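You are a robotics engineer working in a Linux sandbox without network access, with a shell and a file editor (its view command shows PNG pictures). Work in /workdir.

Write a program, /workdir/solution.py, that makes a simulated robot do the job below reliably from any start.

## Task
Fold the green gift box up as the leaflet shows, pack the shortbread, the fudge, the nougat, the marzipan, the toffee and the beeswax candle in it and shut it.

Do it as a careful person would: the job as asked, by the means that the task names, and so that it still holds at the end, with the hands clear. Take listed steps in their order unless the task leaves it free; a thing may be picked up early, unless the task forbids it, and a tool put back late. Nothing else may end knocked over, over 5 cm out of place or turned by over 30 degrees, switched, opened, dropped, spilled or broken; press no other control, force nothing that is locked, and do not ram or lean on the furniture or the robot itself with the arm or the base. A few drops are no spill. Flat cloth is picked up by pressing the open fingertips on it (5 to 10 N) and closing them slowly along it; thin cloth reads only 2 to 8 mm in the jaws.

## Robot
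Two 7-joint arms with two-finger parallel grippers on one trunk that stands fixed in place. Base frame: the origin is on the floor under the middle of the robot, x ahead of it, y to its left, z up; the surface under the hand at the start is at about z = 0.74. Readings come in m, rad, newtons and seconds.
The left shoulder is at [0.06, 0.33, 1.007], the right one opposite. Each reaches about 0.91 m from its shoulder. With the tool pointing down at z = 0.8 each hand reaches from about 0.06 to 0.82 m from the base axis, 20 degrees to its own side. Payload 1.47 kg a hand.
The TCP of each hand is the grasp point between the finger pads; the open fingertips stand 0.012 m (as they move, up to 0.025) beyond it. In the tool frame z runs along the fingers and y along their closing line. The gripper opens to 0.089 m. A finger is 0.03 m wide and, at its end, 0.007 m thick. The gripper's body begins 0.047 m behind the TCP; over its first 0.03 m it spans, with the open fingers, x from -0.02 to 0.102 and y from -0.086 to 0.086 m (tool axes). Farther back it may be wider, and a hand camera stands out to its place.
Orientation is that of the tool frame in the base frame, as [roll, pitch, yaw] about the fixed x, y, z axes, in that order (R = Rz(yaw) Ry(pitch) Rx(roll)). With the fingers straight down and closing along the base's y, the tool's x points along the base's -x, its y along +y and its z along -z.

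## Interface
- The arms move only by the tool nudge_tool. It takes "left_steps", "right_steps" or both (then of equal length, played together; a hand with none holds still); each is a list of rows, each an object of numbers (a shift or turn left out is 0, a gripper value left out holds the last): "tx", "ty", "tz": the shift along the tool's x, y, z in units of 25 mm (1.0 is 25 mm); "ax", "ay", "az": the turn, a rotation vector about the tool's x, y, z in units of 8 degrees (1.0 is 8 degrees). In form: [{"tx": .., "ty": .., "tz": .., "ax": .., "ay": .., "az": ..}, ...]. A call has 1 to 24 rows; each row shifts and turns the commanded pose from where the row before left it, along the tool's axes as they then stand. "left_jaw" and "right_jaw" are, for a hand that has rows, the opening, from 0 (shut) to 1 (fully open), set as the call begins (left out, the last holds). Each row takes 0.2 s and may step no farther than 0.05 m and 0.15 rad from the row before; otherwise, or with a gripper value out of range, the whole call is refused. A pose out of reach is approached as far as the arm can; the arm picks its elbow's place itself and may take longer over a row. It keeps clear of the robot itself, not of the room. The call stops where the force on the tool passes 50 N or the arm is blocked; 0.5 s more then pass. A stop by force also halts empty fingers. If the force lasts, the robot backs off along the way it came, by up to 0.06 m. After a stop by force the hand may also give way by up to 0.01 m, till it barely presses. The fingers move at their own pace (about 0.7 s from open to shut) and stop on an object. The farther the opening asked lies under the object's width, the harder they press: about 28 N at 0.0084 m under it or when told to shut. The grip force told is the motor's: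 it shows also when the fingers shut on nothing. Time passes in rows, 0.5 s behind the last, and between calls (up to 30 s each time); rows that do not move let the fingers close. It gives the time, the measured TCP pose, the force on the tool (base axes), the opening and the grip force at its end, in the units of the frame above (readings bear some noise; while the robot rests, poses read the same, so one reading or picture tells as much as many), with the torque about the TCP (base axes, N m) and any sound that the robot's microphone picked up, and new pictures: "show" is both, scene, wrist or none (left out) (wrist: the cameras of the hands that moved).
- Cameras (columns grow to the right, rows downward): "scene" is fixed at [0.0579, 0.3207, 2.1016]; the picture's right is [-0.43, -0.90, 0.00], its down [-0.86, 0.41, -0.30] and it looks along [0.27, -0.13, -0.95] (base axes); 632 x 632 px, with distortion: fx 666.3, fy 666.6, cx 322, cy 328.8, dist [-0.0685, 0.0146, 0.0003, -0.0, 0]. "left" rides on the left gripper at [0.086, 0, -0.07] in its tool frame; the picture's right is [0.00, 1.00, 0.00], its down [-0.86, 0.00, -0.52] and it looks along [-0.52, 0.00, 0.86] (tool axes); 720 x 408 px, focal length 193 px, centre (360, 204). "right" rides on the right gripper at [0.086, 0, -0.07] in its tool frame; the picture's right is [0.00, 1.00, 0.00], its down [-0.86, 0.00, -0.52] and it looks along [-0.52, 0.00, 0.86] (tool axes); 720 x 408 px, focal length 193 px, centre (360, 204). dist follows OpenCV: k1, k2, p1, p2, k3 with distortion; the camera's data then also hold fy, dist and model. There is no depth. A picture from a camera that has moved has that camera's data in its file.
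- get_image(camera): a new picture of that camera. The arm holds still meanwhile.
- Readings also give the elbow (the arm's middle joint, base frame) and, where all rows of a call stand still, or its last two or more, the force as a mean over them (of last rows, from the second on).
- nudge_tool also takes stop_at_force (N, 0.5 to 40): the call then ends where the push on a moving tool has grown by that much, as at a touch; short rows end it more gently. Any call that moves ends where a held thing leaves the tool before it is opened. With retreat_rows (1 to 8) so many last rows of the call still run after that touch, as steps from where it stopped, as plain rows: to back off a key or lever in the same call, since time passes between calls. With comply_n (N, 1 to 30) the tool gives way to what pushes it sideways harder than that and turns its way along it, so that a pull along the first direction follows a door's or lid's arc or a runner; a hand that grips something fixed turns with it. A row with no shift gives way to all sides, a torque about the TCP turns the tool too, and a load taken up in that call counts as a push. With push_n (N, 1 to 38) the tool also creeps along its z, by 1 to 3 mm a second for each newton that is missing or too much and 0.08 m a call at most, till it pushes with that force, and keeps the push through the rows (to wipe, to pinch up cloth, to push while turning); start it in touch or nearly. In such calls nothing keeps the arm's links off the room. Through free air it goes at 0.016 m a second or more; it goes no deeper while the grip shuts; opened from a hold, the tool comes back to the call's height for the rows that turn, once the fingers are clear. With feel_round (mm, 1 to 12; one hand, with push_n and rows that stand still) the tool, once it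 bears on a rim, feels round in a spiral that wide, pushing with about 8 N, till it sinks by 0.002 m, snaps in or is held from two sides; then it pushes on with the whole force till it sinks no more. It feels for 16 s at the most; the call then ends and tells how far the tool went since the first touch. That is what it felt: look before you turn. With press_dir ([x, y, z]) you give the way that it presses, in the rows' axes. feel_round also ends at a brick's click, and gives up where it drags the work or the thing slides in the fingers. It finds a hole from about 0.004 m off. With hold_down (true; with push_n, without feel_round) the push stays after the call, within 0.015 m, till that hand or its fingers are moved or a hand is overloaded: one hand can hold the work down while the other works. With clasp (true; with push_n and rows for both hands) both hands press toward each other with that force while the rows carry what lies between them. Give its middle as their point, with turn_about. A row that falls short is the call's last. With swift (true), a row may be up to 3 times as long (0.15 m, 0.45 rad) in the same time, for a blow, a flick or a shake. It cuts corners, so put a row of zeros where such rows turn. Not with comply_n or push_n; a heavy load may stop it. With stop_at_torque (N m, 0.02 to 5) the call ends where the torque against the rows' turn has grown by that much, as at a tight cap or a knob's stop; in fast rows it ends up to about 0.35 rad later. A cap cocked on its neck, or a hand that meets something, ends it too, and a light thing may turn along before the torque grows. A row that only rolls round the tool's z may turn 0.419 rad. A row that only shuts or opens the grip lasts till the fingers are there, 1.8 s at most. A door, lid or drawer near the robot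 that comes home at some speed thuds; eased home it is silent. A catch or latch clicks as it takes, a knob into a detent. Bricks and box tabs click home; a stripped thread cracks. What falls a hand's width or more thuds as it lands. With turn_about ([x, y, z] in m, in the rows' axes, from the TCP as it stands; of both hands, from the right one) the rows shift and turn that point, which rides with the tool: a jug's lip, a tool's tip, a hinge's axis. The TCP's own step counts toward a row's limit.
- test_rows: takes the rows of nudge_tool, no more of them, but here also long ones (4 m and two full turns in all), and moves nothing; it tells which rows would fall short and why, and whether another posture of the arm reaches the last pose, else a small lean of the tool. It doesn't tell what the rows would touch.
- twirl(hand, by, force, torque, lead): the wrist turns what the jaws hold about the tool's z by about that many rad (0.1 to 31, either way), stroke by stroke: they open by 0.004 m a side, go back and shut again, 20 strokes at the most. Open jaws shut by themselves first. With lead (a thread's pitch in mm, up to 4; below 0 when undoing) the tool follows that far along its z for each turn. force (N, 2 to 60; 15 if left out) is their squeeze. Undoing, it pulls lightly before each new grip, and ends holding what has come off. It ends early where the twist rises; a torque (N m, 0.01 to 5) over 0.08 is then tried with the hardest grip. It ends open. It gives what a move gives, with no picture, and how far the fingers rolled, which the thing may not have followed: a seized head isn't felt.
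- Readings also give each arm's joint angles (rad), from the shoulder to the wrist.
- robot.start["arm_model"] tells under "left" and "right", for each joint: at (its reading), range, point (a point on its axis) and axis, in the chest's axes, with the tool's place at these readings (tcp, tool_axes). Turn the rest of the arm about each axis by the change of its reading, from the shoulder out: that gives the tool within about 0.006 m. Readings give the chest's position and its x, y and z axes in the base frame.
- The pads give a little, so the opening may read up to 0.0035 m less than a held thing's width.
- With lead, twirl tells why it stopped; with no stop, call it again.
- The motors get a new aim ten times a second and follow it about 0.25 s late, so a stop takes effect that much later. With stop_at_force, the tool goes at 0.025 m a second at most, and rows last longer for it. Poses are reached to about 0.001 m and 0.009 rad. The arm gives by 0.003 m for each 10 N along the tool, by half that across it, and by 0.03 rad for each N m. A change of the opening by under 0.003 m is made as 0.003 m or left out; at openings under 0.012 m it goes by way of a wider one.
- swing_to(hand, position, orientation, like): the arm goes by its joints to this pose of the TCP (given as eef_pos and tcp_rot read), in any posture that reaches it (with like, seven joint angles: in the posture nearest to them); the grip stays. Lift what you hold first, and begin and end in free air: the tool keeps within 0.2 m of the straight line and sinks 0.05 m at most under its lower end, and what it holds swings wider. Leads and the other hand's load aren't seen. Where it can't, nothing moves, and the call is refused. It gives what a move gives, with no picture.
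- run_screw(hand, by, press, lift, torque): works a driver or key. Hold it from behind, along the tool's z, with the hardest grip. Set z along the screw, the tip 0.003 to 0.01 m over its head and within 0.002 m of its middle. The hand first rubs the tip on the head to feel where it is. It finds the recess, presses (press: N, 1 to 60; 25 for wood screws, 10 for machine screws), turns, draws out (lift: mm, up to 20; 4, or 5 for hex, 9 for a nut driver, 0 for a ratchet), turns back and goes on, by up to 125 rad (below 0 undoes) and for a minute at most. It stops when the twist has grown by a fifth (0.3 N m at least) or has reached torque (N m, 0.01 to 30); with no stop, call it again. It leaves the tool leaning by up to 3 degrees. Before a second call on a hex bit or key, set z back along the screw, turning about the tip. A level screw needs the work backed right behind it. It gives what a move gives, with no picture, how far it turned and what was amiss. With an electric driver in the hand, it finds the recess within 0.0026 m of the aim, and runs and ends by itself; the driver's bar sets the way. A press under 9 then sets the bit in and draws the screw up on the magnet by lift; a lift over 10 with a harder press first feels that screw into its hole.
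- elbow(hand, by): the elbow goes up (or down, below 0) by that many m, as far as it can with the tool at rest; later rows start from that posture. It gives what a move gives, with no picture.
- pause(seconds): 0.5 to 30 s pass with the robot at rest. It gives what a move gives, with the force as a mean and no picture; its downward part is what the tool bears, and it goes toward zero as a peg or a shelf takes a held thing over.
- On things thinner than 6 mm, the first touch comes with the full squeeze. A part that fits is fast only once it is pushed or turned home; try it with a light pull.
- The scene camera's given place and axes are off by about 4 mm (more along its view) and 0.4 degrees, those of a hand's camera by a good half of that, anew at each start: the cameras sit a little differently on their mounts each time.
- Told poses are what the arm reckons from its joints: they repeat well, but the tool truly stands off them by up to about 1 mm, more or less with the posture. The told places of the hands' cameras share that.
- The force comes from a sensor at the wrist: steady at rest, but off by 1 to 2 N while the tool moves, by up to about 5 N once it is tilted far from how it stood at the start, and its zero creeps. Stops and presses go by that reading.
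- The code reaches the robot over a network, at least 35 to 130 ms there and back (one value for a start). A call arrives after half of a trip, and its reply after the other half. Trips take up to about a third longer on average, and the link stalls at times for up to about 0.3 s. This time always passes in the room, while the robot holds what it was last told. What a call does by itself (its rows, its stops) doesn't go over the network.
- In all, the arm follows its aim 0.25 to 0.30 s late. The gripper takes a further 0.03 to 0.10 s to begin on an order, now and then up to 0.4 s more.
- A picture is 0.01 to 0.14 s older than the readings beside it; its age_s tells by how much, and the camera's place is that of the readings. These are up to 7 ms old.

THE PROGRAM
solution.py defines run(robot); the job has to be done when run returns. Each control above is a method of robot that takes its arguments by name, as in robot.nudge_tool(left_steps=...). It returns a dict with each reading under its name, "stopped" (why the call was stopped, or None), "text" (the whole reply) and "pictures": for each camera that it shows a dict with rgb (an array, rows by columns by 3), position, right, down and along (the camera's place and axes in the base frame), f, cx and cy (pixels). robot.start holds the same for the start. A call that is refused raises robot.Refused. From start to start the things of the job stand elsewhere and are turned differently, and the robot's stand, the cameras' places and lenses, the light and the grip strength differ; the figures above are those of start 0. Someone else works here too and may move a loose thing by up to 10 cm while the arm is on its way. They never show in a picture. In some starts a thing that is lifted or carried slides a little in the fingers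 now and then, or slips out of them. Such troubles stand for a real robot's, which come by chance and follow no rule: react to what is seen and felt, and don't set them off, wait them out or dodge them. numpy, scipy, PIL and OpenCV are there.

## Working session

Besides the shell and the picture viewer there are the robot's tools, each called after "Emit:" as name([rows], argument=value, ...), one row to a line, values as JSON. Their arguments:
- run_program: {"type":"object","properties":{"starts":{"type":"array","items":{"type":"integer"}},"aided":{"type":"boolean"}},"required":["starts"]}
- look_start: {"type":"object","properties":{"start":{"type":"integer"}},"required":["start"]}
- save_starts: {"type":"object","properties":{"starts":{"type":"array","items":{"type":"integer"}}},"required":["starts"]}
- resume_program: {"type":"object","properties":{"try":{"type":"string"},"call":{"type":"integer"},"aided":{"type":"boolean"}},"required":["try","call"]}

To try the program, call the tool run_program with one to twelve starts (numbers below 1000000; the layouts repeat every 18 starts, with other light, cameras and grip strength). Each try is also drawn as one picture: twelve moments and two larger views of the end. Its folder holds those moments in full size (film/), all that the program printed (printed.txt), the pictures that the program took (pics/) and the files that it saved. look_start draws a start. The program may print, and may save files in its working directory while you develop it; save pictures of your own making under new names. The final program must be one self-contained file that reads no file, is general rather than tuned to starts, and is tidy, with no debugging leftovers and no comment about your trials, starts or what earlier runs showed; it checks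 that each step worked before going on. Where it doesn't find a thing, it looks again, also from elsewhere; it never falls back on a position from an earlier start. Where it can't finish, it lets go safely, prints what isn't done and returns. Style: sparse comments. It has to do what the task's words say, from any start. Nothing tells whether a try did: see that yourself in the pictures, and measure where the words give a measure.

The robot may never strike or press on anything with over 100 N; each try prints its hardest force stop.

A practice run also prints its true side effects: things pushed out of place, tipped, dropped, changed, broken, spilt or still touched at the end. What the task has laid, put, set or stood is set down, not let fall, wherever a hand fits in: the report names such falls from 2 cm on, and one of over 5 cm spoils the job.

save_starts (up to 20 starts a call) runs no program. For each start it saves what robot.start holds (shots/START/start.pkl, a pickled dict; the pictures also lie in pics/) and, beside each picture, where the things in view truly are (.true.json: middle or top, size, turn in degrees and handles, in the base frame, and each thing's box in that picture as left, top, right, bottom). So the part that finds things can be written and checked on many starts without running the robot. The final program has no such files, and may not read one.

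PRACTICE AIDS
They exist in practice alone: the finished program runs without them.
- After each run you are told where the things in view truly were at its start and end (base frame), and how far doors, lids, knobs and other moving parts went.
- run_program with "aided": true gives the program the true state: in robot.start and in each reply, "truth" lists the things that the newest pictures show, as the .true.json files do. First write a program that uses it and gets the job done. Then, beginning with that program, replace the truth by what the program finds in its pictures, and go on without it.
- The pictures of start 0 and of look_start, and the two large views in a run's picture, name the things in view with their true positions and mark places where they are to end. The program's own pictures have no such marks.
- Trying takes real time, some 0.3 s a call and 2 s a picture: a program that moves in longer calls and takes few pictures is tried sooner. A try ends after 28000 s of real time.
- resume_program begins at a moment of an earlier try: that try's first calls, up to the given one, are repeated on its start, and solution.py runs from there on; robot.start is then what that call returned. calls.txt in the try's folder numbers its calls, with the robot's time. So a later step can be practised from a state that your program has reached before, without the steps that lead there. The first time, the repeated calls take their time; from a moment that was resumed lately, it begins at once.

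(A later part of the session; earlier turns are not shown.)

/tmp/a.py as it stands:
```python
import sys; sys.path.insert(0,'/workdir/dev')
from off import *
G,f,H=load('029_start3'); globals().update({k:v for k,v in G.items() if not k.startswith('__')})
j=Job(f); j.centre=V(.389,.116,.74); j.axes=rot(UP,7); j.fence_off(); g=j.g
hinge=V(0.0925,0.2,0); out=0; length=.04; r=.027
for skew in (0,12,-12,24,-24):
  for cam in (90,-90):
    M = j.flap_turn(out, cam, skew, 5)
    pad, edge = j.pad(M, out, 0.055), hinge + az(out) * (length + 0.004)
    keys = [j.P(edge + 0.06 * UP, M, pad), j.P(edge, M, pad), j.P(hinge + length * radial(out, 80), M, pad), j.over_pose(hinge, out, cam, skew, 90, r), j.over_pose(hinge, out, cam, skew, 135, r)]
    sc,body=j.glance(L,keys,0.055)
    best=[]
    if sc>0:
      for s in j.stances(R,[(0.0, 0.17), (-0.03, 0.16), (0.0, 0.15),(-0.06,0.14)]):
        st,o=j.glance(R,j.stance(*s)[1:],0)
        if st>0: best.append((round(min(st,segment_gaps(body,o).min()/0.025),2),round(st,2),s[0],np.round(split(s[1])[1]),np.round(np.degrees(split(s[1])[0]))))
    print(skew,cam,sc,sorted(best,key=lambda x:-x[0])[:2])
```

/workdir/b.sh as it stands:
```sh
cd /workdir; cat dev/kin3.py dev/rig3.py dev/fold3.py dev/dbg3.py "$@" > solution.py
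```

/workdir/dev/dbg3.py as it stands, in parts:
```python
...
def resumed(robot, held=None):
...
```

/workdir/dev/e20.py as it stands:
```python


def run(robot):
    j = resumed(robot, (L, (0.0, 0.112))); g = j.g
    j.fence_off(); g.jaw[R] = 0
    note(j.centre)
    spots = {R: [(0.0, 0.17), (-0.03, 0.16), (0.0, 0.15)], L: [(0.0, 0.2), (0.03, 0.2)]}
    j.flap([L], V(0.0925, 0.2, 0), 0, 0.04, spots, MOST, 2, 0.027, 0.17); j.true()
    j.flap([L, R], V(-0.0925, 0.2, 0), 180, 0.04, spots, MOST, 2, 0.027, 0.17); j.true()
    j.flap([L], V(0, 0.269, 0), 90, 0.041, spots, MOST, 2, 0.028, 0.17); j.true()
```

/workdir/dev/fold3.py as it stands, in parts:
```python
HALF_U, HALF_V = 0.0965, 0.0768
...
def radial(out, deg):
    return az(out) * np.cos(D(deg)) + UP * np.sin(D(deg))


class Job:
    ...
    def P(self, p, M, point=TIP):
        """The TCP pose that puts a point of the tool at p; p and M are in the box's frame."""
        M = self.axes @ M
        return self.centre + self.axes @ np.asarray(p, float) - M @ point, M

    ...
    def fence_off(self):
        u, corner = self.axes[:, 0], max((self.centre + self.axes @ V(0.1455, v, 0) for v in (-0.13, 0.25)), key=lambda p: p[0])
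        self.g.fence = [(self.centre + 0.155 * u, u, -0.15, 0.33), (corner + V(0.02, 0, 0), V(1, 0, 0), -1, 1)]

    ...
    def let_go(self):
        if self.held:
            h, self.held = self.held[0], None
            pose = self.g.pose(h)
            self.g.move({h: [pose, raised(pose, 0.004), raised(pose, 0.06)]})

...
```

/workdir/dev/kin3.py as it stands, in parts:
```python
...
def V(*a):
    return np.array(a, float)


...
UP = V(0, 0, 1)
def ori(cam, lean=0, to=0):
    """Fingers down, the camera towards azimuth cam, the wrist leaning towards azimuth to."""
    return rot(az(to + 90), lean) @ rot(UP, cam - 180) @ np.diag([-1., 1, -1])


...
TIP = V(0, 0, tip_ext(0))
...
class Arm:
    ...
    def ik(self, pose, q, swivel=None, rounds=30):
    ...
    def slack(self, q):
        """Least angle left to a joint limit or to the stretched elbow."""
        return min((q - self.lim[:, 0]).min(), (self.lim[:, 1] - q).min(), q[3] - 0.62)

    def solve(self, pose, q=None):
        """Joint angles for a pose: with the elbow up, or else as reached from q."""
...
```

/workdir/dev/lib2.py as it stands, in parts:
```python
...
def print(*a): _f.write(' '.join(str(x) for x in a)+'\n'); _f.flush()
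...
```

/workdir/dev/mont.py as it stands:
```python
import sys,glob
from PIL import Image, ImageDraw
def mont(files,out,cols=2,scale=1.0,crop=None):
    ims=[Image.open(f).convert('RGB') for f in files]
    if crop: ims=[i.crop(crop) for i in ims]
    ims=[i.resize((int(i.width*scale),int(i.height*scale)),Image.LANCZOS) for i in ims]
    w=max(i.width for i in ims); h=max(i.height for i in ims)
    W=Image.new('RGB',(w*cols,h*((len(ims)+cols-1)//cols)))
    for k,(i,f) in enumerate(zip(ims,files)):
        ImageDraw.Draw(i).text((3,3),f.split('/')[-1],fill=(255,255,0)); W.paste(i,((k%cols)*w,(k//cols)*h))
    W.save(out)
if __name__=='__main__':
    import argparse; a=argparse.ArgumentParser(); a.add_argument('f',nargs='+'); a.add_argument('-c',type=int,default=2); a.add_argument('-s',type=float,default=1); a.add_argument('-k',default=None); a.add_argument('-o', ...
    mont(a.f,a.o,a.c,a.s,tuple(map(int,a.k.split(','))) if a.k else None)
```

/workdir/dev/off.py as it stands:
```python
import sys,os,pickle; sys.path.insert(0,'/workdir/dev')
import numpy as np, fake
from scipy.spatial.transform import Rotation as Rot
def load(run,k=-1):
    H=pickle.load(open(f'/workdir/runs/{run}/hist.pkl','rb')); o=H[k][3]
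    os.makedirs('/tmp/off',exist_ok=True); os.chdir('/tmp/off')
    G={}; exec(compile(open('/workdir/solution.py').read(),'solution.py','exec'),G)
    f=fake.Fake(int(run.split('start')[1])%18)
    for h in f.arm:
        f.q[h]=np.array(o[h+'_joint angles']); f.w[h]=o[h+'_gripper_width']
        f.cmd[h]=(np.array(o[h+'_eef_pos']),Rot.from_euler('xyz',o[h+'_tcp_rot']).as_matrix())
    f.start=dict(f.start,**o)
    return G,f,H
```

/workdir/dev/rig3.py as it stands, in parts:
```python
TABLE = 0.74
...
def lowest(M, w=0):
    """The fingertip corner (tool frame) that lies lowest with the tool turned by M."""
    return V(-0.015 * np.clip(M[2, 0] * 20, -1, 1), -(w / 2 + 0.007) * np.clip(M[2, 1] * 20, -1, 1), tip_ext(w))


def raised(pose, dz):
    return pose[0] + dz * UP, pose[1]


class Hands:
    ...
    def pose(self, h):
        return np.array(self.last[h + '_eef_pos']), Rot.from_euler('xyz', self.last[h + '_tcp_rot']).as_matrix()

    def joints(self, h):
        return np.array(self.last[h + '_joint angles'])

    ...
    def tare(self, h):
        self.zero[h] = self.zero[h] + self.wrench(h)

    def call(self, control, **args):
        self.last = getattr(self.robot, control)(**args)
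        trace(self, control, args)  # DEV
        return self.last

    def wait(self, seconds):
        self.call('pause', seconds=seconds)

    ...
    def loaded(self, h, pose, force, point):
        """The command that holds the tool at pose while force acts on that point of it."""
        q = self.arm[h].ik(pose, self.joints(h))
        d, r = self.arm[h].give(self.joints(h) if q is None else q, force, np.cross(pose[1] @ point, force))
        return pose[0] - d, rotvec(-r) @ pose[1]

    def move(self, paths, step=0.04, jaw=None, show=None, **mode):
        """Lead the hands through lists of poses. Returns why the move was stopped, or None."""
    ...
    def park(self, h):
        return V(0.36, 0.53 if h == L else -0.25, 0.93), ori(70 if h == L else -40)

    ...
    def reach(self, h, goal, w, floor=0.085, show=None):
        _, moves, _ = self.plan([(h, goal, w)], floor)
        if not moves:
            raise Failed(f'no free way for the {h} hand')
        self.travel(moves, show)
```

```bash
cd /workdir; cat >> /tmp/a.py <<'E'
print(g.joints(L))
q=g.arm[L].solve(keys[0],g.joints(L)); print(q)
for k in keys: q=g.arm[L].ik(k,q); print(q,g.arm[L].slack(q))
q=g.arm[L].solve(keys[0]); print(q)
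for k in keys: q=g.arm[L].ik(k,q); print(q,g.arm[L].slack(q))
for r_ in ('024_start3','028_start3','029_start3'):
  H=pickle.load(open(f'/workdir/runs/{r_}/hist.pkl','rb'))
  for h in H[::6]: print(np.round(h[3]['left_joint angles'],2),np.round(h[3]['right_joint angles'],2))
E
python /tmp/a.py | tail -42
```

```text
-12 -90 -2.6029308118459777 []
24 90 -2.655366191544538 []
24 -90 -2.6553663548017914 []
-24 90 -2.6554134703496004 []
-24 -90 -2.6554134809793974 []
[ 0.222  0.024 -0.134  2.738  1.216  0.613  0.672]
[ 0.092  0.139 -0.259  2.327  0.592  0.889 -2.062]
[ 0.092  0.139 -0.259  2.327  0.592  0.889 -2.062] 0.8316776788744824
[ 0.082  0.294 -0.229  2.329  0.724  0.774 -2.198] 0.8296973503185896
[ 0.109  0.086 -0.266  2.468  0.625  0.807 -2.112] 0.6907542573185292
[ 0.089  0.345 -0.268  2.153  0.544  1.072 -2.056] 0.9983633543702259
[ 0.083  0.424 -0.264  2.077  0.491  1.204 -2.036] 1.018146968640501
[-0.164  0.133  0.     2.332  0.552  0.871 -2.033]
[-0.164  0.133  0.     2.332  0.552  0.871 -2.033] 0.8274895675658658
[-0.164  0.284  0.02   2.339  0.639  0.732 -2.139] 0.8203394186141191
[-0.161  0.082  0.004  2.471  0.598  0.795 -2.093] 0.6877798080414923
[-0.168  0.332  0.001  2.162  0.453  1.033 -1.989] 0.997529776441548
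[-0.163  0.409 -0.002  2.086  0.392  1.164 -1.96 ] 1.0733381907650599
[ 0.24 -0.3   0.05  2.37  0.02  1.07  1.85] [ 1.55 -0.72 -1.    2.19 -0.6   1.43 -2.36]
[0.32 0.26 0.04 2.41 0.98 0.47 1.13] [ 0.91  0.39  0.17  2.19 -0.26  0.53 -0.39]
[0.31 0.26 0.04 2.41 0.99 0.46 1.13] [ 0.9   0.34  0.23  2.24 -0.22  0.55 -0.38]
[ 0.33  0.08 -0.01  2.44  0.79  0.57  1.33] [ 0.86  0.33  0.17  2.03 -0.07  0.78 -0.61]
[ 0.33  0.08 -0.01  2.44  0.79  0.57  1.33] [ 0.78 -0.13  0.1   2.61  0.78  0.46  1.68]
[ 0.45  0.43 -0.05  2.09  0.1   0.69  1.99] [0.75 0.41 0.08 2.2  0.92 0.38 1.44]
[ 0.37  0.52 -0.02  1.85  0.22  1.16  1.9 ] [0.75 0.41 0.08 2.2  0.92 0.38 1.45]
[ 0.27  0.26 -0.11  2.33  0.26  0.67  1.63] [0.75 0.41 0.08 2.2  0.92 0.38 1.45]
[ 0.29  0.05 -0.25  2.65  0.92  0.57  0.9 ] [ 1.38  0.35 -0.1   2.03 -0.2   0.7   2.89]
[ 0.29  0.08 -0.24  2.65  0.96  0.55  0.87] [ 1.24 -0.04 -0.13  2.55 -0.29  0.55  2.81]
[ 0.29  0.08 -0.24  2.65  0.96  0.55  0.87] [ 0.82  0.88 -0.25  1.31  0.31  1.14  2.72]
[ 0.42 -0.18 -0.05  2.74  0.82  0.52  1.34] [ 0.68  0.15 -0.    2.33  0.14  0.62  0.45]
[ 0.46  0.05 -0.05  2.69  1.2   0.4   0.99] [0.71 0.24 0.   2.3  0.12 0.55 0.5 ]
[ 0.46  0.05 -0.05  2.69  1.2   0.4   0.99] [0.6  0.11 0.06 2.35 0.23 0.62 0.36]
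[ 0.46  0.05 -0.05  2.69  1.2   0.4   0.99] [ 0.8   0.27  0.03  2.07 -0.02  0.81  0.73]
[ 0.46  0.05 -0.05  2.69  1.2   0.4   0.99] [0.84 0.32 0.   2.07 0.   0.74 0.72]
[ 0.46  0.05 -0.05  2.69  1.2   0.4   0.98] [ 0.84  0.38  0.    2.09 -0.    0.66  0.72]
[ 0.46  0.05 -0.05  2.69  1.2   0.4   0.99] [0.83 0.39 0.01 2.1  0.01 0.65 0.71]
[ 0.36  0.48  0.1   1.79  0.26  1.21 -0.42] [ 1.07  0.26 -0.13  2.39 -0.32  0.36  1.13]
[ 0.34  0.5   0.11  1.81  0.27  1.18 -0.46] [ 1.07  0.27 -0.13  2.39 -0.33  0.36  1.13]
[ 0.34  0.5   0.11  1.81  0.27  1.17 -0.46] [ 1.08  0.27 -0.13  2.39 -0.34  0.37  1.14]
[ 0.35  0.45  0.11  1.76  0.26  1.28 -0.41] [ 1.05  0.04 -0.09  2.36 -0.26  0.62  1.04]
[ 0.22  0.02 -0.13  2.74  1.22  0.61  0.67] [ 0.85  0.28 -0.1   2.31  0.76  0.45  1.52]
[ 0.22  0.02 -0.13  2.74  1.22  0.61  0.67] [ 0.9   0.04 -0.12  2.1   0.38  0.82  2.  ]
```

```bash
cd /workdir; sed -i 's/    j.fence_off(); g.jaw\[R\] = 0/    c = j.centre; j.centre = V(.421, .12, TABLE); j.fence_off(); j.centre = c; g.jaw[R] = 0/' dev/e20.py; sh b.sh dev/e20.py; sed -i 's/j.centre=V(.389,.116,.74); j.axes=rot(UP,7); j.fence_off();/j.centre=V(.421,.12,.74); j.axes=rot(UP,7); j.fence_off(); j.centre=V(.389,.116,.74);/' /tmp/a.py; python /tmp/a.py | head -10 | cut -c1-250
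```

```text
0 90 1 [(1, 1, (-0.03, 0.16), np.float64(-90.0), array([25., -0.,  0.])), (1, 1, (-0.06, 0.14), np.float64(-90.0), array([25., -0.,  0.]))]
0 -90 1 [(1, 1, (-0.03, 0.16), np.float64(-90.0), array([25., -0.,  0.])), (1, 1, (-0.06, 0.14), np.float64(-90.0), array([25., -0.,  0.]))]
12 90 1 [(1, 1, (-0.03, 0.16), np.float64(-90.0), array([25., -0.,  0.])), (1, 1, (-0.06, 0.14), np.float64(-90.0), array([25., -0.,  0.]))]
12 -90 1 [(1, 1, (-0.03, 0.16), np.float64(-90.0), array([25., -0.,  0.])), (1, 1, (-0.06, 0.14), np.float64(-90.0), array([25., -0.,  0.]))]
-12 90 1 [(1, 1, (-0.03, 0.16), np.float64(-90.0), array([25., -0.,  0.])), (1, 1, (-0.06, 0.14), np.float64(-90.0), array([25., -0.,  0.]))]
-12 -90 1 [(1, 1, (-0.03, 0.16), np.float64(-90.0), array([25., -0.,  0.])), (1, 1, (-0.06, 0.14), np.float64(-90.0), array([25., -0.,  0.]))]
24 90 1 [(1, 1, (-0.06, 0.14), np.float64(-90.0), array([25., -0.,  0.])), (1, 1, (-0.06, 0.14), np.float64(-30.0), array([25., -0.,  0.]))]
24 -90 1 [(1, 1, (-0.06, 0.14), np.float64(-90.0), array([25., -0.,  0.])), (1, 1, (-0.06, 0.14), np.float64(-30.0), array([25., -0.,  0.]))]
-24 90 1 [(1, 1, (-0.03, 0.16), np.float64(-90.0), array([25., -0.,  0.])), (1, 1, (0.0, 0.15), np.float64(-90.0), array([25., -0.,  0.]))]
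-24 -90 1 [(1, 1, (-0.03, 0.16), np.float64(-90.0), array([25., -0.,  0.])), (1, 1, (-0.06, 0.14), np.float64(-90.0), array([25., -0.,  0.]))]
```

Emit:
resume_program(try="029_start3", call=137, aided=true)

```text
start 3: the program ran to its end; ended at 364 s after 53 calls; force stops 0; side effects: gift box lid is still touched; picture: runs/031_start3/film.png
truly, at the start (base frame, m): green gift box middle [0.421, 0.12, 0.741], turned 6.0 degrees; shortbread middle [0.309, -0.157, 0.75], turned 174.0 degrees; green gift box inside top [0.421, 0.122, 0.743], turned 6.0 degrees; fudge middle [0.313, -0.075, 0.75], turned -84.0 degrees; nougat middle [0.259, -0.07, 0.75], turned -96.0 degrees; marzipan middle [0.376, -0.163, 0.749], turned 100.0 degrees; toffee middle [0.414, -0.238, 0.749], turned -97.0 degrees; beeswax candle middle [0.287, -0.229, 0.75], turned 101.0 degrees; orange flat plug middle [0.403, -0.343, 0.745], turned -95.0 degrees; brushroll leaflet middle [0.652, -0.2, 0.873], turned 85.0 degrees; orange round plug middle [0.4, -0.389, 0.746], turned -95.0 degrees; orange charging lead middle [0.303, -0.358, 0.742]; green gift box left side middle [0.301, 0.108, 0.741], turned to -0.0 degrees (shut 90.0, open 0.0); green gift box front wall middle [0.431, 0.02, 0.741], turned to -0.0 degrees (shut 90.0, open 0.0); green gift box left front ear middle [0.311, 0.006, 0.741], turned to -0.0 degrees (shut 90.0, open 0.0); green gift box inner wall middle [0.437, -0.034, 0.741], turned to -0.0 degrees (shut 90.0, open 0.0)
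truly, at the end (base frame, m): green gift box middle [0.387, 0.132, 0.789], turned 7.0 degrees; shortbread middle [0.309, -0.157, 0.75], turned 174.0 degrees; green gift box inside top [0.387, 0.134, 0.789], turned 7.0 degrees; fudge middle [0.306, -0.078, 0.75], turned -76.0 degrees; nougat middle [0.259, -0.07, 0.75], turned -96.0 degrees; marzipan middle [0.376, -0.163, 0.749], turned 100.0 degrees; toffee middle [0.414, -0.238, 0.749], turned -97.0 degrees; beeswax candle middle [0.287, -0.229, 0.75], turned 101.0 degrees; green gift box back wall middle [0.376, 0.215, 0.741], turned to 38.2 degrees (shut 90.0, open 0.0); green gift box lid middle [0.364, 0.31, 0.741], turned to 0.0 degrees (shut 90.0, open 0.0); green gift box lid flap middle [0.356, 0.38, 0.761], turned to 93.9 degrees (shut 90.0, open 0.0); green gift box left back ear middle [0.308, 0.197, 0.761], turned to 84.2 degrees (shut 90.0, open 0.0); green gift box right back ear middle [0.447, 0.214, 0.761], turned to 84.8 degrees (shut 90.0, open 0.0); green gift box left lid wing middle [0.274, 0.302, 0.76], turned to 94.8 degrees (shut 90.0, open 0.0); green gift box right lid wing middle [0.454, 0.325, 0.76], turned to 94.3 degrees (shut 90.0, open 0.0); green gift box left side middle [0.289, 0.134, 0.808], turned to 88.6 degrees (shut 90.0, open 0.0)
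truly, parts that move: green gift box left side turns from 90 (shut) to 0 (open) degrees: -0 at the start, -0 to 88.7 on the way, 88.6 at the end; green gift box front wall turns from 90 (shut) to 0 (open) degrees: -0 at the start, -0 to 89.5 on the way, 89.5 at the end; green gift box left front ear turns from 90 (shut) to 0 (open) degrees: -0 at the start, -0 to -0 on the way, -0 at the end; green gift box inner wall turns from 90 (shut) to 0 (open) degrees: -0 at the start, -0 to 101.1 on the way, 101.1 at the end; green gift box back wall turns from 90 (shut) to 0 (open) degrees: 38.4 at the start, 38.2 to 38.4 on the way, 38.2 at the end; green gift box right back ear turns from 90 (shut) to 0 (open) degrees: 84.9 at the start, 84.8 to 84.9 on the way, 84.8 at the end; green gift box left back ear turns from 90 (shut) to 0 (open) degrees: 84.2 at the start, 84.2 to 84.2 on the way, 84.2 at the end; green gift box lid turns from 90 (shut) to 0 (open) degrees: 0.6 at the start, -0 to 0.6 on the way, 0 at the end
```

```bash
cd /workdir; cat runs/031_start3/log.txt | cut -c1-200; cat runs/031_start3/printed.txt | tail -3
```

```text
[0.389 0.116 0.74 ]
arrange left score 1.00 cost 0.00 0.15 moves 2 hold (-0.03, 0.16) -90.0 [25. -0.  0.]
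#5 hold t=266.2 r p=[-28.9 161.5   2.2] F=[ 0.8  0.2 30.7]  bw=38 lbe=84 rbe=85 ls=89 rs=89
#7 in t=268.8 l p=[130.8 199.2   0.5] F=[3.6 0.8 0. ]  bw=38 lbe=84 rbe=85 ls=89 rs=89
#8 in t=270.1 l p=[129.3 199.5   4.1] F=[13.1  1.1 -0.5]  rlw=6 bw=38 lbe=84 rbe=85 ls=89 rs=89
#9 a42 t=271.7 l p=[118.3 199.7  26.2] F=[12.3  1.1  4.9]  rlw=41 bw=38 lbe=84 rbe=85 ls=89 rs=89
#10 a72 t=272.9 l p=[103.  199.8  37.2] F=[ 9.1  2.4 12.5]  rlw=69 bw=38 lbe=84 rbe=85 ls=89 rs=89
#11 off t=274.7 l p=[135.7 200.4  52. ] F=[-0.3  0.3 -0.1]  rlw=33 bw=38 lbe=84 rbe=85 ls=89 rs=89
#13 over t=278.8 l p=[ 82.  199.9  20.9] F=[ 3.1 -0.2  4.4]  rlw=123 bw=38 lbe=84 rbe=85 ls=89 rs=89
#14 squash t=281.7 l p=[ 59.8 200.3   9.5] F=[ 1.1 -0.6  2.9]  rlw=168 bw=38 lbe=84 rbe=85 ls=89 rs=89
#16 rel t=287.0 l p=[112.1 200.6  68.5] F=[-0.1  0.4  0.3]  bw=38 rlw=94 lbe=84 rbe=85 ls=89 rs=89
box moved [-1.   0.1  0. ] 7.0 38 [0.387, 0.132, 0.789]
arrange right score 0.25 cost 0.42 0.15 moves 2 hold (0.03, 0.2) 90.0 [-25.   0.   0.]
#22 hold t=304.9 l p=[ 30.5 200.7   2.2] F=[ 0.1 -0.  32.9]  rlw=94 bw=38 rbe=85 lbe=84 ls=89 rs=89
#24 in t=307.7 r p=[-131.8  201.5    0.4] F=[-3.1 -0.8  0.2]  rlw=94 bw=38 rbe=85 lbe=84 ls=89 rs=89
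#25 in t=309.0 r p=[-130.7  201.8    0.1] F=[-11.7  -2.5  -0.1]  llw=1 rlw=94 bw=38 rbe=85 lbe=84 ls=89 rs=89
   GAP 0.013
#26 a42 t=311.1 r p=[-122.1  201.8   23.5] F=[-14.3  -2.3   4.8]  llw=37 rlw=94 bw=38 rbe=85 lbe=84 ls=89 rs=89
   GAP 0.004
#27 a72 t=312.4 r p=[-102.5  201.9   37.9] F=[-9.3 -4.1 14.3]  llw=73 rlw=94 bw=38 rbe=85 lbe=84 ls=89 rs=89
#28 off t=314.1 r p=[-136.9  199.2   51.7] F=[ 0.1 -0.2 -0.2]  rlw=94 llw=34 bw=38 rbe=85 lbe=84 ls=89 rs=89
#30 over t=318.2 r p=[-82.1 216.2  27.2] F=[-3.5  0.2  3.1]  llw=125 rlw=94 bw=38 rbe=85 lbe=84 ls=89 rs=89
   GAP 0.014
#31 squash t=321.1 r p=[-60.9 199.2   8.9] F=[-1.4  0.1  2.8]  llw=168 rlw=94 bw=38 lbe=84 rbe=85 ls=89 rs=89
   GAP 0.013
#33 rel t=327.1 r p=[-113.2  214.    72.7] F=[-0.1 -0.4 -0.1]  rlw=94 llw=95 bw=38 rbe=85 lbe=84 ls=89 rs=89
box moved [0. 0. 0.] 7.0 38 [0.387, 0.132, 0.789]
arrange left score 0.86 cost 0.00 0.23 moves 2 hold (0.0, 0.15) -150.0 [27. 19. -0.]
#38 hold t=342.3 r p=[  0.8 149.   -0.6] F=[ 0.1  3.8 27.2]  bw=38 lbe=84 rbe=85 llw=95 rlw=94 ls=89 rs=89
#39 hold t=343.1 r p=[  0.7 149.   -0.7] F=[ 0.3  2.9 34.1]  bw=38 lbe=84 rbe=85 llw=95 rlw=94 ls=89 rs=89
#41 in t=345.7 l p=[  1.  308.2   0.3] F=[-0.4  2.1  2.5]  bw=38 lbe=84 rbe=85 llw=95 rlw=94 ls=89 rs=89
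#42 in t=347.0 l p=[  1.3 305.    0.4] F=[ 0.6 13.1  0.1]  bw=38 lbe=84 rbe=85 llw=95 rlw=94 ls=89 rs=89
#43 a42 t=348.6 l p=[  1.  294.7  25.8] F=[ 1.1 12.1  4.4]  lf=41 bw=38 lbe=84 rbe=85 llw=95 rlw=94 ls=89 rs=89
#44 a72 t=349.8 l p=[  1.4 277.4  38. ] F=[ 0.9  8.7 11.6]  bw=38 lf=72 lbe=84 rbe=85 llw=95 rlw=94 ls=89 rs=89
#45 off t=351.5 l p=[ -0.2 311.4  52.8] F=[-0.4  0.1 -0.1]  bw=38 lf=33 lbe=84 rbe=85 llw=95 rlw=94 ls=89 rs=89
#47 over t=355.5 l p=[  0.7 254.5  21.4] F=[-1.1  3.3  2.3]  lf=128 bw=38 lbe=84 rbe=85 llw=95 rlw=94 ls=89 rs=89
#48 squash t=358.4 l p=[  0.1 233.3  11. ] F=[0.1 0.3 2.4]  lf=166 bw=38 lbe=84 rbe=85 rlw=94 llw=95 ls=89 rs=89
#50 rel t=364.4 l p=[  0.6 287.2  69.3] F=[-0.3  0.2  0. ]  bw=38 lf=94 lbe=84 rbe=85 llw=95 rlw=94 ls=89 rs=89
box moved [-0.1 -1.   0. ] 7.0 38 [0.387, 0.132, 0.789]
```

```bash
cd /workdir; cat > dev/e21.py <<'E'


def tray_down(j):
    g = j.g
    j.let_go()
    g.reach(L, g.park(L), 0, 0.12)
    M = ori(270, 25, 270); pt = lowest(M)
    hinge = V(0, HALF_V, 0.0015)
    W = lambda a, gap=0: j.P(hinge + 0.1503 * radial(270, a) + (0.0494 + gap) * radial(270, a + 90), M, pt)
    g.move({R: [raised(g.cmd[R], 0.1)]})
    g.reach(R, W(38, 0.03), 0, 0.17)
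    g.move({R: [W(a) for a in (38, 30, 20, 10)]}, step=0.012, show='wrist'); j.rep(R, 'down', pt)
    g.move({R: [W(0), g.loaded(R, W(0), 20 * UP, pt)]}, step=0.006, show='both'); j.rep(R, 'down', pt); j.true()
    return M


def shut(j):
    g = j.g
    N = ori(90, 30, 90); pt = V(-0.015, 0, TIP[2])
    hinge = V(0, HALF_V, 0.0015)
    def C(bw, lid, s, gap=0):
        return j.P(hinge + 0.0483 * radial(90, bw) + s * radial(90, bw + lid) + (0.0015 + gap) * radial(90, bw + lid - 90), N, pt)
    g.reach(L, raised(C(38, 0, 0.17, 0.03), 0.05), 0, 0.17)
    g.move({L: [C(38, 0, 0.17, 0.03), C(38, 0, 0.115, 0.025)]}, step=0.02, show='wrist'); j.rep(L, 'behind', pt)
    for A in ([(45, 1, 0.115, 0.008), (60, 4, 0.115), (75, 8, 0.115)], [(90, 12, 0.115), (90, 25, 0.115)], [(90, 42, 0.117)], [(90, 55, 0.119)]):
        g.move({L: [C(*a) for a in A]}, step=0.012, show='wrist'); j.rep(L, f'push {A[-1]}', pt)
    M = g.pose(R)[1]
    p = g.pose(R)
    g.move({R: [p, raised(p, 0.005), (p[0] + j.axes @ V(0, -0.05, 0.005), p[1])]}, show='wrist')
    N = ori(90, 30, 90)
    for A in ([(90, 65, 0.121)], [(90, 72, 0.123)], [(90, 78, 0.124)], [(90, 84, 0.125)], [(90, 88, 0.125)], [(90, 92, 0.125)]):
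        pt = V(0.015, 0, TIP[2]) if A[0][1] > 60 else pt
        g.move({L: [C(*a) for a in A]}, step=0.006); j.rep(L, f'push {A[-1]}', pt)
        g.call('get_image', camera=R); j.rep(L, '', pt)
    g.wait(2)
    g.move({L: [raised(g.cmd[L], 0.08)]}, step=0.01, show='both'); j.rep(L, 'off', pt)
    g.wait(2); g.call('get_image', camera=R); j.rep(L, '', pt)


def run(robot):
    j = resumed(robot, (R, (0.0, 0.15))); g = j.g
    c = j.centre; j.centre = V(.421, .12, TABLE); j.fence_off(); j.centre = c; g.jaw[L] = 0
    tray_down(j)
    shut(j)
E
sh b.sh dev/e21.py; tail -1 runs/031_start3/calls.txt
```

```text
190 364.4 s nudge_tool
```

Emit:
resume_program(try="031_start3", call=190, aided=true)

```text
start 3: the program crashed; ended at 402 s after 20 calls; force stops 0; side effects: gift box lid is still touched; picture: runs/032_start3/film.png
truly, at the start (base frame, m): green gift box middle [0.421, 0.12, 0.741], turned 6.0 degrees; shortbread middle [0.309, -0.157, 0.75], turned 174.0 degrees; green gift box inside top [0.421, 0.122, 0.743], turned 6.0 degrees; fudge middle [0.313, -0.075, 0.75], turned -84.0 degrees; nougat middle [0.259, -0.07, 0.75], turned -96.0 degrees; marzipan middle [0.376, -0.163, 0.749], turned 100.0 degrees; toffee middle [0.414, -0.238, 0.749], turned -97.0 degrees; beeswax candle middle [0.287, -0.229, 0.75], turned 101.0 degrees; orange flat plug middle [0.403, -0.343, 0.745], turned -95.0 degrees; brushroll leaflet middle [0.652, -0.2, 0.873], turned 85.0 degrees; orange round plug middle [0.4, -0.389, 0.746], turned -95.0 degrees; orange charging lead middle [0.303, -0.358, 0.742]; green gift box left side middle [0.301, 0.108, 0.741], turned to -0.0 degrees (shut 90.0, open 0.0); green gift box front wall middle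 [0.431, 0.02, 0.741], turned to -0.0 degrees (shut 90.0, open 0.0); green gift box left front ear middle [0.311, 0.006, 0.741], turned to -0.0 degrees (shut 90.0, open 0.0); green gift box inner wall middle [0.437, -0.034, 0.741], turned to -0.0 degrees (shut 90.0, open 0.0)
truly, at the end (base frame, m): green gift box middle [0.395, 0.073, 0.741], turned 6.0 degrees; shortbread middle [0.309, -0.157, 0.75], turned 174.0 degrees; fudge middle [0.306, -0.078, 0.75], turned -76.0 degrees; nougat middle [0.259, -0.07, 0.75], turned -96.0 degrees; marzipan middle [0.376, -0.163, 0.749], turned 100.0 degrees; beeswax candle middle [0.287, -0.229, 0.75], turned 101.0 degrees; green gift box wall top middle [0.403, 0.0, 0.79], turned to 81.6 degrees (shut 90.0, open 0.0); green gift box lid flap middle [0.401, 0.021, 0.856], turned to 88.0 degrees (shut 90.0, open 0.0); green gift box lid middle [0.393, 0.091, 0.831], turned to 54.5 degrees (shut 90.0, open 0.0); green gift box inner wall middle [0.403, 0.004, 0.767], turned to 97.4 degrees (shut 90.0, open 0.0); green gift box front wall middle [0.403, -0.003, 0.766], turned to 89.5 degrees (shut 90.0, open 0.0); green gift box left lid wing middle [0.305, 0.068, 0.817], turned to 94.7 degrees (shut 90.0, open 0.0); green gift box right lid wing middle [0.485, 0.088, 0.817], turned to 94.3 degrees (shut 90.0, open 0.0); green gift box back wall middle [0.387, 0.149, 0.766], turned to 90.5 degrees (shut 90.0, open 0.0); green gift box left side middle [0.299, 0.063, 0.766], turned to 88.8 degrees (shut 90.0, open 0.0); green gift box right side middle [0.492, 0.084, 0.766], turned to 89.1 degrees (shut 90.0, open 0.0)
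truly, parts that move: green gift box left side turns from 90 (shut) to 0 (open) degrees: -0 at the start, -0 to 88.8 on the way, 88.8 at the end; green gift box front wall turns from 90 (shut) to 0 (open) degrees: -0 at the start, -0 to 89.7 on the way, 89.5 at the end; green gift box left front ear turns from 90 (shut) to 0 (open) degrees: -0 at the start, -0 to -0 on the way, -0 at the end; green gift box inner wall turns from 90 (shut) to 0 (open) degrees: -0 at the start, -0 to 101.1 on the way, 97.4 at the end; green gift box back wall turns from 90 (shut) to 0 (open) degrees: 38.4 at the start, 38.2 to 90.5 on the way, 90.5 at the end; green gift box right back ear turns from 90 (shut) to 0 (open) degrees: 84.9 at the start, 84.8 to 90 on the way, 90 at the end; green gift box left back ear turns from 90 (shut) to 0 (open) degrees: 84.2 at the start, 84.2 to 90 on the way, 90 at the end; green gift box lid turns from 90 (shut) to 0 (open) degrees: 0.6 at the start, -0 to 54.5 on the way, 54.5 at the end
Traceback (most recent call last):
  File "solution.py", line 745, in run
    shut(j)
    ~~~~^^^
  File "solution.py", line 735, in shut
    g.call('get_image', camera=R); j.rep(L, '', pt)
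    ~~~~~~^^^^^^^^^^^^^^^^^^^^^^^
  File "solution.py", line 197, in call
    trace(self, control, args)  # DEV
    ~~~~~^^^^^^^^^^^^^^^^^^^^^
  File "solution.py", line 664, in trace
    c = [g.arm[h].capsules(g.joints(h), g.width(h)) for h in (L, R)]
                           ~~~~~~~~^^^
  File "solution.py", line 184, in joints
    return np.array(self.last[h + '_joint angles'])
                    ~~~~~~~~~^^^^^^^^^^^^^^^^^^^^^
KeyError: 'left_joint angles'
```

```bash
cd /workdir; cat runs/032_start3/log.txt | cut -c1-200; cat runs/032_start3/printed.txt | tail -3
```

```text
resync [-2.2  0.7 -0.2] [-0.002 -0.004  0.   ]
#7 down t=383.8 r p=[  0.6 -62.6  76.2] F=[-0.2  0.   0.2]  wt=78 iw=101 fw=90 rs=89 ls=89 rbe=85 lbe=84 bw=39
#8 down t=386.0 r p=[ -0.1 -71.8  51.3] F=[-0.9  1.  21.7]  wt=78 iw=100 fw=90 ls=89 rs=89 lbe=84 rbe=85 bw=39 lf=94
box moved [ 0.6 -0.9  0. ] 7.0 0 [0.389, 0.114, 0.742]
#10 behind t=390.1 l p=[ -0.7 222.   80.1] F=[ 0.3  0.2 -0.3]  wt=80 iw=99 fw=90 lf=94 rlw=94 llw=95 ls=89 rs=89 lbe=84
#11 push (75, 8, 0.115) t=393.5 l p=[ -0.  104.8 161.6] F=[ 0.3  1.  -0.6]  wt=80 lf=94 iw=99 fw=90 lid=4 rlw=94 llw=95 ls=89 rs=89 bw=77
#12 push (90, 25, 0.115) t=395.8 l p=[ -0.   30.1 154.2] F=[0.7 1.6 0.2]  wt=80 iw=99 lid=24 fw=90 lf=94 rlw=94 llw=95 ls=89 rs=89 bw=90
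#13 push (90, 42, 0.117) t=397.0 l p=[ -0.2  -0.4 136.5] F=[-0.3  1.4  0.2]  wt=80 lid=41 iw=99 fw=90 lf=94 llw=95 rlw=94 ls=89 rs=89 bw=90
#14 push (90, 55, 0.119) t=398.2 l p=[ -0.2 -19.  120.4] F=[-0.8  4.1  3.7]  wt=82 lf=94 lid=53 iw=97 fw=90 llw=95 rlw=94 bw=90 ls=89 rs=89
#16 push (90, 65, 0.121) t=401.7 l p=[ -0.3 -32.5 101.5] F=[0.2 0.7 0.5]  wt=82 lf=88 lid=54 iw=97 fw=90 llw=95 rlw=94 bw=90 ls=89 rs=89
   | taken
    return np.array(self.last[h + '_joint angles'])
                    ~~~~~~~~~^^^^^^^^^^^^^^^^^^^^^
KeyError: 'left_joint angles'
```

```bash
cd /workdir; ls runs/032_start3/pics; python dev/mont.py $(ls runs/032_start3/pics/*t.png | tail -6) -c 2 -s 0.95
```

```text
233_left.json
233_left.png
234_scene.json
234_scene.png
235_left.json
235_left.png
236_right.json
236_right.png
243_right.json
243_right.png
245_right.json
245_right.png
245_scene.json
245_scene.png
247_left.json
247_left.png
248_left.json
248_left.png
249_left.json
249_left.png
250_left.json
250_left.png
251_left.json
251_left.png
252_right.json
252_right.png
254_right.json
254_right.png
```

View /workdir/pics/m.png

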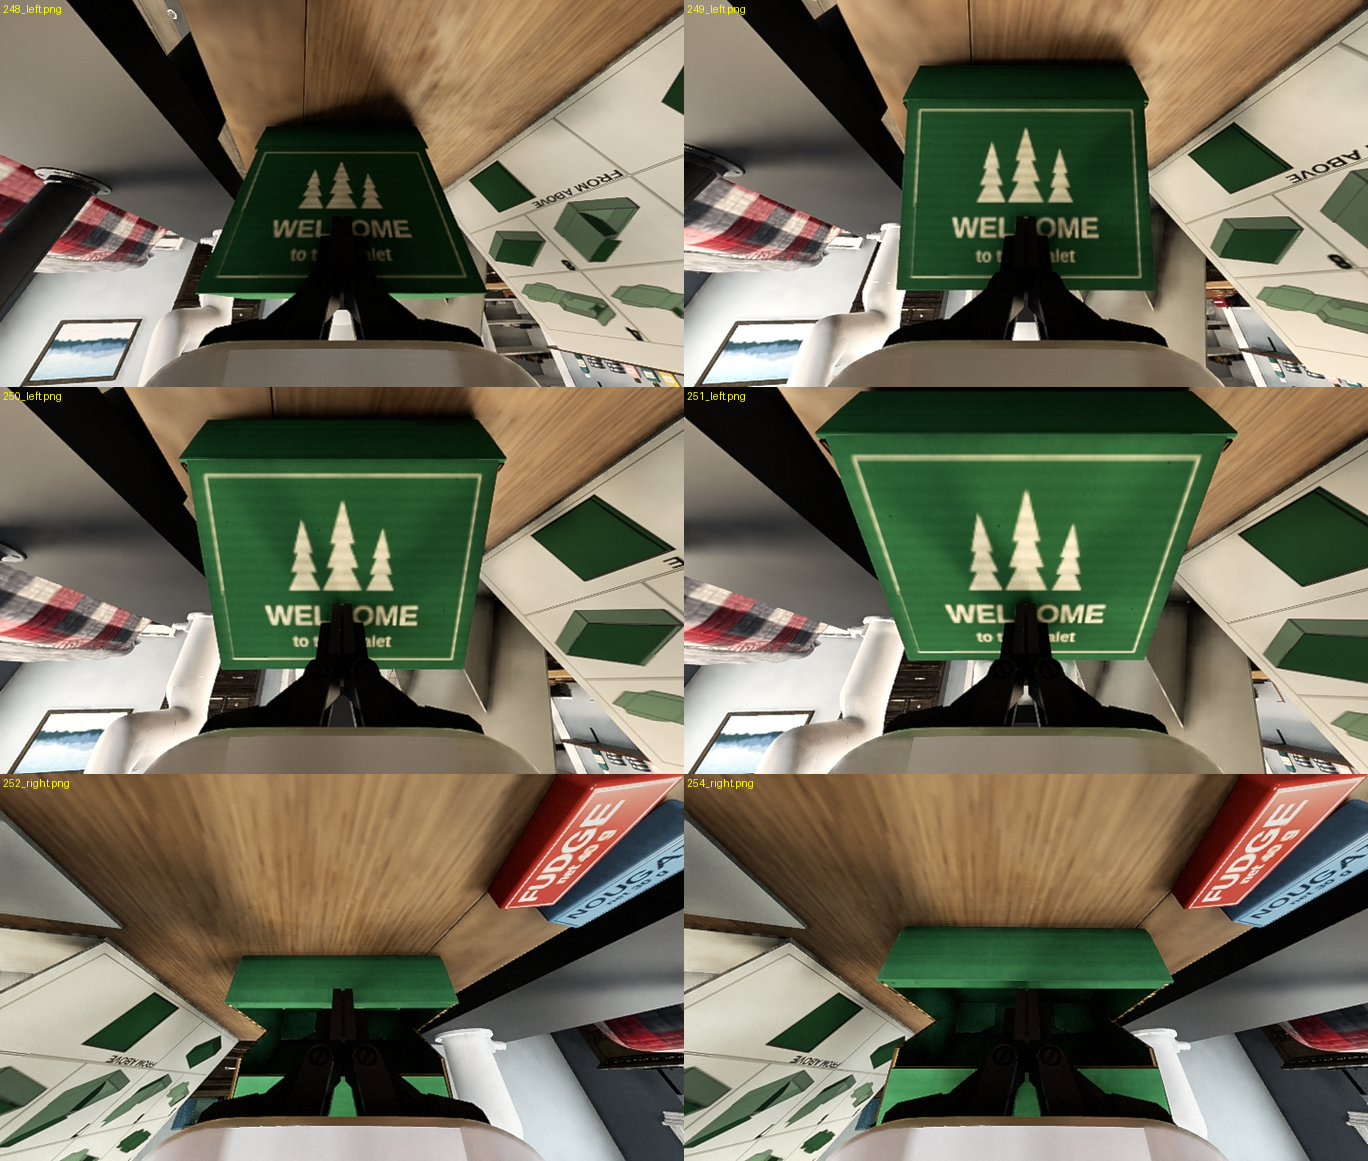

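```bash
cd /workdir; tail -8 runs/032_start3/calls.txt; cat > dev/e22.py <<'E'


def run(robot):
    j = resumed(robot); g = j.g
    g.jaw = {L: 0, R: 0}
    N = ori(90, 30, 90); pt = V(-0.015, 0, TIP[2])
    hinge = V(0, HALF_V, 0.0015)
    def C(bw, lid, s, gap=0):
        return j.P(hinge + 0.0483 * radial(90, bw) + s * radial(90, bw + lid) + (0.0015 + gap) * radial(90, bw + lid - 90), N, pt)
    p = g.pose(R)
    g.move({R: [p, raised(p, 0.005), (p[0] + j.axes @ V(0, -0.04, 0.005), p[1]), (p[0] + j.axes @ V(0, -0.04, -0.01), p[1])]}, step=0.015, show='wrist'); j.rep(R, 'off'); j.true()
    for A in ([(90, 55, 0.119)], [(90, 65, 0.121)], [(90, 72, 0.123)], [(90, 78, 0.124)], [(90, 84, 0.125)], [(90, 88, 0.125)], [(90, 92, 0.125)]):
        pt = V(0.015, 0, TIP[2]) if A[0][1] > 60 else pt
        g.move({L: [C(*a) for a in A], R: [g.cmd[R]]}, step=0.006, show='wrist'); j.rep(L, f'push {A[-1]}', pt); j.true()
    g.wait(2)
    g.move({L: [raised(g.cmd[L], 0.08)], R: [g.cmd[R]]}, step=0.01, show='both'); j.rep(L, 'off', pt)
    g.wait(2); g.move({R: [g.cmd[R]]}, show='wrist'); j.rep(L, '', pt)
E
sh b.sh dev/e22.py
```

```text
203 390.1 s nudge_tool
204 393.5 s nudge_tool
205 395.8 s nudge_tool
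206 397.0 s nudge_tool
207 398.2 s nudge_tool
208 399.7 s nudge_tool
209 401.7 s nudge_tool
210 401.8 s get_image
```

Emit:
resume_program(try="032_start3", call=206, aided=true)

```text
start 3: the program crashed; ended at 399 s after 4 calls; force stops 0; side effects: gift box lid is still touched; picture: runs/033_start3/film.png
truly, at the start (base frame, m): green gift box middle [0.421, 0.12, 0.741], turned 6.0 degrees; shortbread middle [0.309, -0.157, 0.75], turned 174.0 degrees; green gift box inside top [0.421, 0.122, 0.743], turned 6.0 degrees; fudge middle [0.313, -0.075, 0.75], turned -84.0 degrees; nougat middle [0.259, -0.07, 0.75], turned -96.0 degrees; marzipan middle [0.376, -0.163, 0.749], turned 100.0 degrees; toffee middle [0.414, -0.238, 0.749], turned -97.0 degrees; beeswax candle middle [0.287, -0.229, 0.75], turned 101.0 degrees; orange flat plug middle [0.403, -0.343, 0.745], turned -95.0 degrees; brushroll leaflet middle [0.652, -0.2, 0.873], turned 85.0 degrees; orange round plug middle [0.4, -0.389, 0.746], turned -95.0 degrees; orange charging lead middle [0.303, -0.358, 0.742]; green gift box left side middle [0.301, 0.108, 0.741], turned to -0.0 degrees (shut 90.0, open 0.0); green gift box front wall middle [0.431, 0.02, 0.741], turned to -0.0 degrees (shut 90.0, open 0.0); green gift box left front ear middle [0.311, 0.006, 0.741], turned to -0.0 degrees (shut 90.0, open 0.0); green gift box inner wall middle [0.437, -0.034, 0.741], turned to -0.0 degrees (shut 90.0, open 0.0)
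truly, at the end (base frame, m): green gift box middle [0.399, -0.002, 0.742], turned -1.0 degrees; shortbread middle [0.309, -0.159, 0.75], turned 177.0 degrees; green gift box inside top [0.399, -0.001, 0.743], turned -1.0 degrees; fudge middle [0.298, -0.109, 0.75], turned -78.0 degrees; nougat middle [0.259, -0.07, 0.75], turned -96.0 degrees; beeswax candle middle [0.287, -0.229, 0.75], turned 101.0 degrees; green gift box lid middle [0.401, 0.108, 0.854], turned to 20.7 degrees (shut 90.0, open 0.0); green gift box lid flap middle [0.401, 0.099, 0.926], turned to 93.9 degrees (shut 90.0, open 0.0); green gift box wall top middle [0.397, -0.076, 0.79], turned to 80.5 degrees (shut 90.0, open 0.0); green gift box inner wall middle [0.397, -0.072, 0.767], turned to 98.6 degrees (shut 90.0, open 0.0); green gift box back wall middle [0.4, 0.086, 0.763], turned to 60.9 degrees (shut 90.0, open 0.0); green gift box left lid wing middle [0.31, 0.092, 0.86], turned to 94.7 degrees (shut 90.0, open 0.0); green gift box front wall middle [0.397, -0.079, 0.766], turned to 89.5 degrees (shut 90.0, open 0.0); green gift box right back ear middle [0.47, 0.071, 0.766], turned to 87.3 degrees (shut 90.0, open 0.0); green gift box right side middle [0.496, -0.004, 0.766], turned to 89.1 degrees (shut 90.0, open 0.0); green gift box left back ear middle [0.33, 0.074, 0.766], turned to 87.1 degrees (shut 90.0, open 0.0)
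truly, parts that move: green gift box left side turns from 90 (shut) to 0 (open) degrees: -0 at the start, -0 to 88.7 on the way, 88.7 at the end; green gift box front wall turns from 90 (shut) to 0 (open) degrees: -0 at the start, -0 to 89.7 on the way, 89.5 at the end; green gift box left front ear turns from 90 (shut) to 0 (open) degrees: -0 at the start, -0 to -0 on the way, -0 at the end; green gift box inner wall turns from 90 (shut) to 0 (open) degrees: -0 at the start, -0 to 98.6 on the way, 98.6 at the end; green gift box back wall turns from 90 (shut) to 0 (open) degrees: 38.2 at the start, 38.2 to 90.5 on the way, 60.9 at the end; green gift box lid turns from 90 (shut) to 0 (open) degrees: 0 at the start, 0 to 41 on the way, 20.7 at the end; green gift box lid flap turns from 90 (shut) to 0 (open) degrees: 93.9 at the start, 93.9 to 93.9 on the way, 93.9 at the end; green gift box left back ear turns from 90 (shut) to 0 (open) degrees: 84.2 at the start, 84.2 to 90 on the way, 87.1 at the end
Traceback (most recent call last):
  File "solution.py", line 715, in run
    g.move({L: [C(*a) for a in A], R: [g.cmd[R]]}, step=0.006, show='wrist'); j.rep(L, f'push {A[-1]}', pt); j.true()
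    ~~~~~~^^^^^^^^^^^^^^^^^^^^^^^^^^^^^^^^^^^^^^^^^^^^^^^^^^^^^^^^^^^^^^^^^^
  File "solution.py", line 230, in move
    raise Failed('the arms would meet')
<run_path>.Failed: the arms would meet
```

```bash
cd /workdir; cat runs/033_start3/log.txt | cut -c1-200; cat runs/033_start3/printed.txt | tail -3
```

```text
#1 off t=399.1 r p=[ -1.8 -98.1  47.9] F=[-0.1  0.3  0.1]  lid=21 lf=94 wt=80 iw=99 bw=61 llw=95 fw=90 rbe=87 rs=89 lbe=87
box moved [  -4.2 -116.4    0. ] -1.0 0 [0.399, -0.002, 0.742]
  File "solution.py", line 230, in move
    raise Failed('the arms would meet')
<run_path>.Failed: the arms would meet
```

```bash
cd /workdir; cat > dev/e21.py <<'E'


def tray_down(j):
    g = j.g
    j.let_go()
    g.reach(L, g.park(L), 0, 0.12)
    M = ori(270, 5, 270); pt = TIP
    hinge = V(0, HALF_V, 0.0015)
    W = lambda a, gap=0: j.P(hinge + 0.1503 * radial(270, a) + (0.0494 + gap) * radial(270, a + 90), M, pt)
    g.move({R: [raised(g.cmd[R], 0.1)]})
    g.reach(R, W(38, 0.03), 0, 0.17)
    g.move({R: [W(a) for a in (38, 30, 20, 10)]}, step=0.012, show='wrist'); j.rep(R, 'down', pt)
    for f in (20, 30, 38):
        g.move({R: [g.loaded(R, W(0), f * UP, pt)]}, step=0.006, show='wrist'); j.rep(R, 'down', pt); j.true()
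    g.move({R: [W(0, 0.02)]}, step=0.006, show='both'); j.rep(R, 'up', pt); j.true()


def shut(j):
    g = j.g
    M = ori(270, 25, 270); pt = V(-0.009, 0, TIP[2])
    pose = j.P(V(0.0, -0.0783, 0.051), M, pt)
    g.move({R: [raised(pose, 0.02), raised(pose, 0.004)]}); g.tare(R)
    g.move({R: [pose, g.loaded(R, pose, 12 * UP, pt)]}, step=0.004, show='wrist'); j.rep(R, 'hold', pt); j.true()
    N = ori(90, 30, 90); pt = V(-0.015, 0, TIP[2])
    hinge = V(0, HALF_V, 0.0015)
    def C(bw, lid, s, gap=0):
        pt = V(-0.015 if bw + lid < 150 else 0.015, 0, TIP[2])
        return j.P(hinge + 0.0483 * radial(90, bw) + (s - 0.03 * (bw + lid >= 150)) * radial(90, bw + lid) + (0.0015 + gap) * radial(90, bw + lid - 90), N, pt)
    g.reach(L, raised(C(38, 0, 0.17, 0.03), 0.05), 0, 0.17)
    g.move({L: [C(38, 0, 0.17, 0.03), C(38, 0, 0.115, 0.025)]}, step=0.02, show='wrist'); j.rep(L, 'behind', pt)
    for A in ([(45, 1, 0.115, 0.008), (60, 4, 0.115), (75, 8, 0.115), (90, 12, 0.115), (90, 25, 0.115), (90, 42, 0.117)], [(90, 55, 0.119)],
              [(90, 65, 0.121)], [(90, 72, 0.123)], [(90, 78, 0.124)], [(90, 84, 0.125)], [(90, 88, 0.125)], [(90, 92, 0.125)]):
        g.move({L: [C(*a) for a in A], R: [g.cmd[R]]}, step=0.012, show='wrist'); j.rep(L, f'push {A[-1]}', pt); j.rep(R, '')
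    g.wait(2)
    g.move({L: [raised(g.cmd[L], 0.08)], R: [g.cmd[R]]}, step=0.01, show='both'); j.rep(L, 'off', pt)
    g.wait(2); g.move({R: [g.cmd[R]]}, show='wrist'); j.rep(L, '', pt)


def run(robot):
    j = resumed(robot, (R, (0.0, 0.15))); g = j.g
    c = j.centre; j.centre = V(.421, .12, TABLE); j.fence_off(); j.centre = c; g.jaw[L] = 0
    tray_down(j)
    shut(j)
E
sh b.sh dev/e21.py
```

```text
(no output)
```

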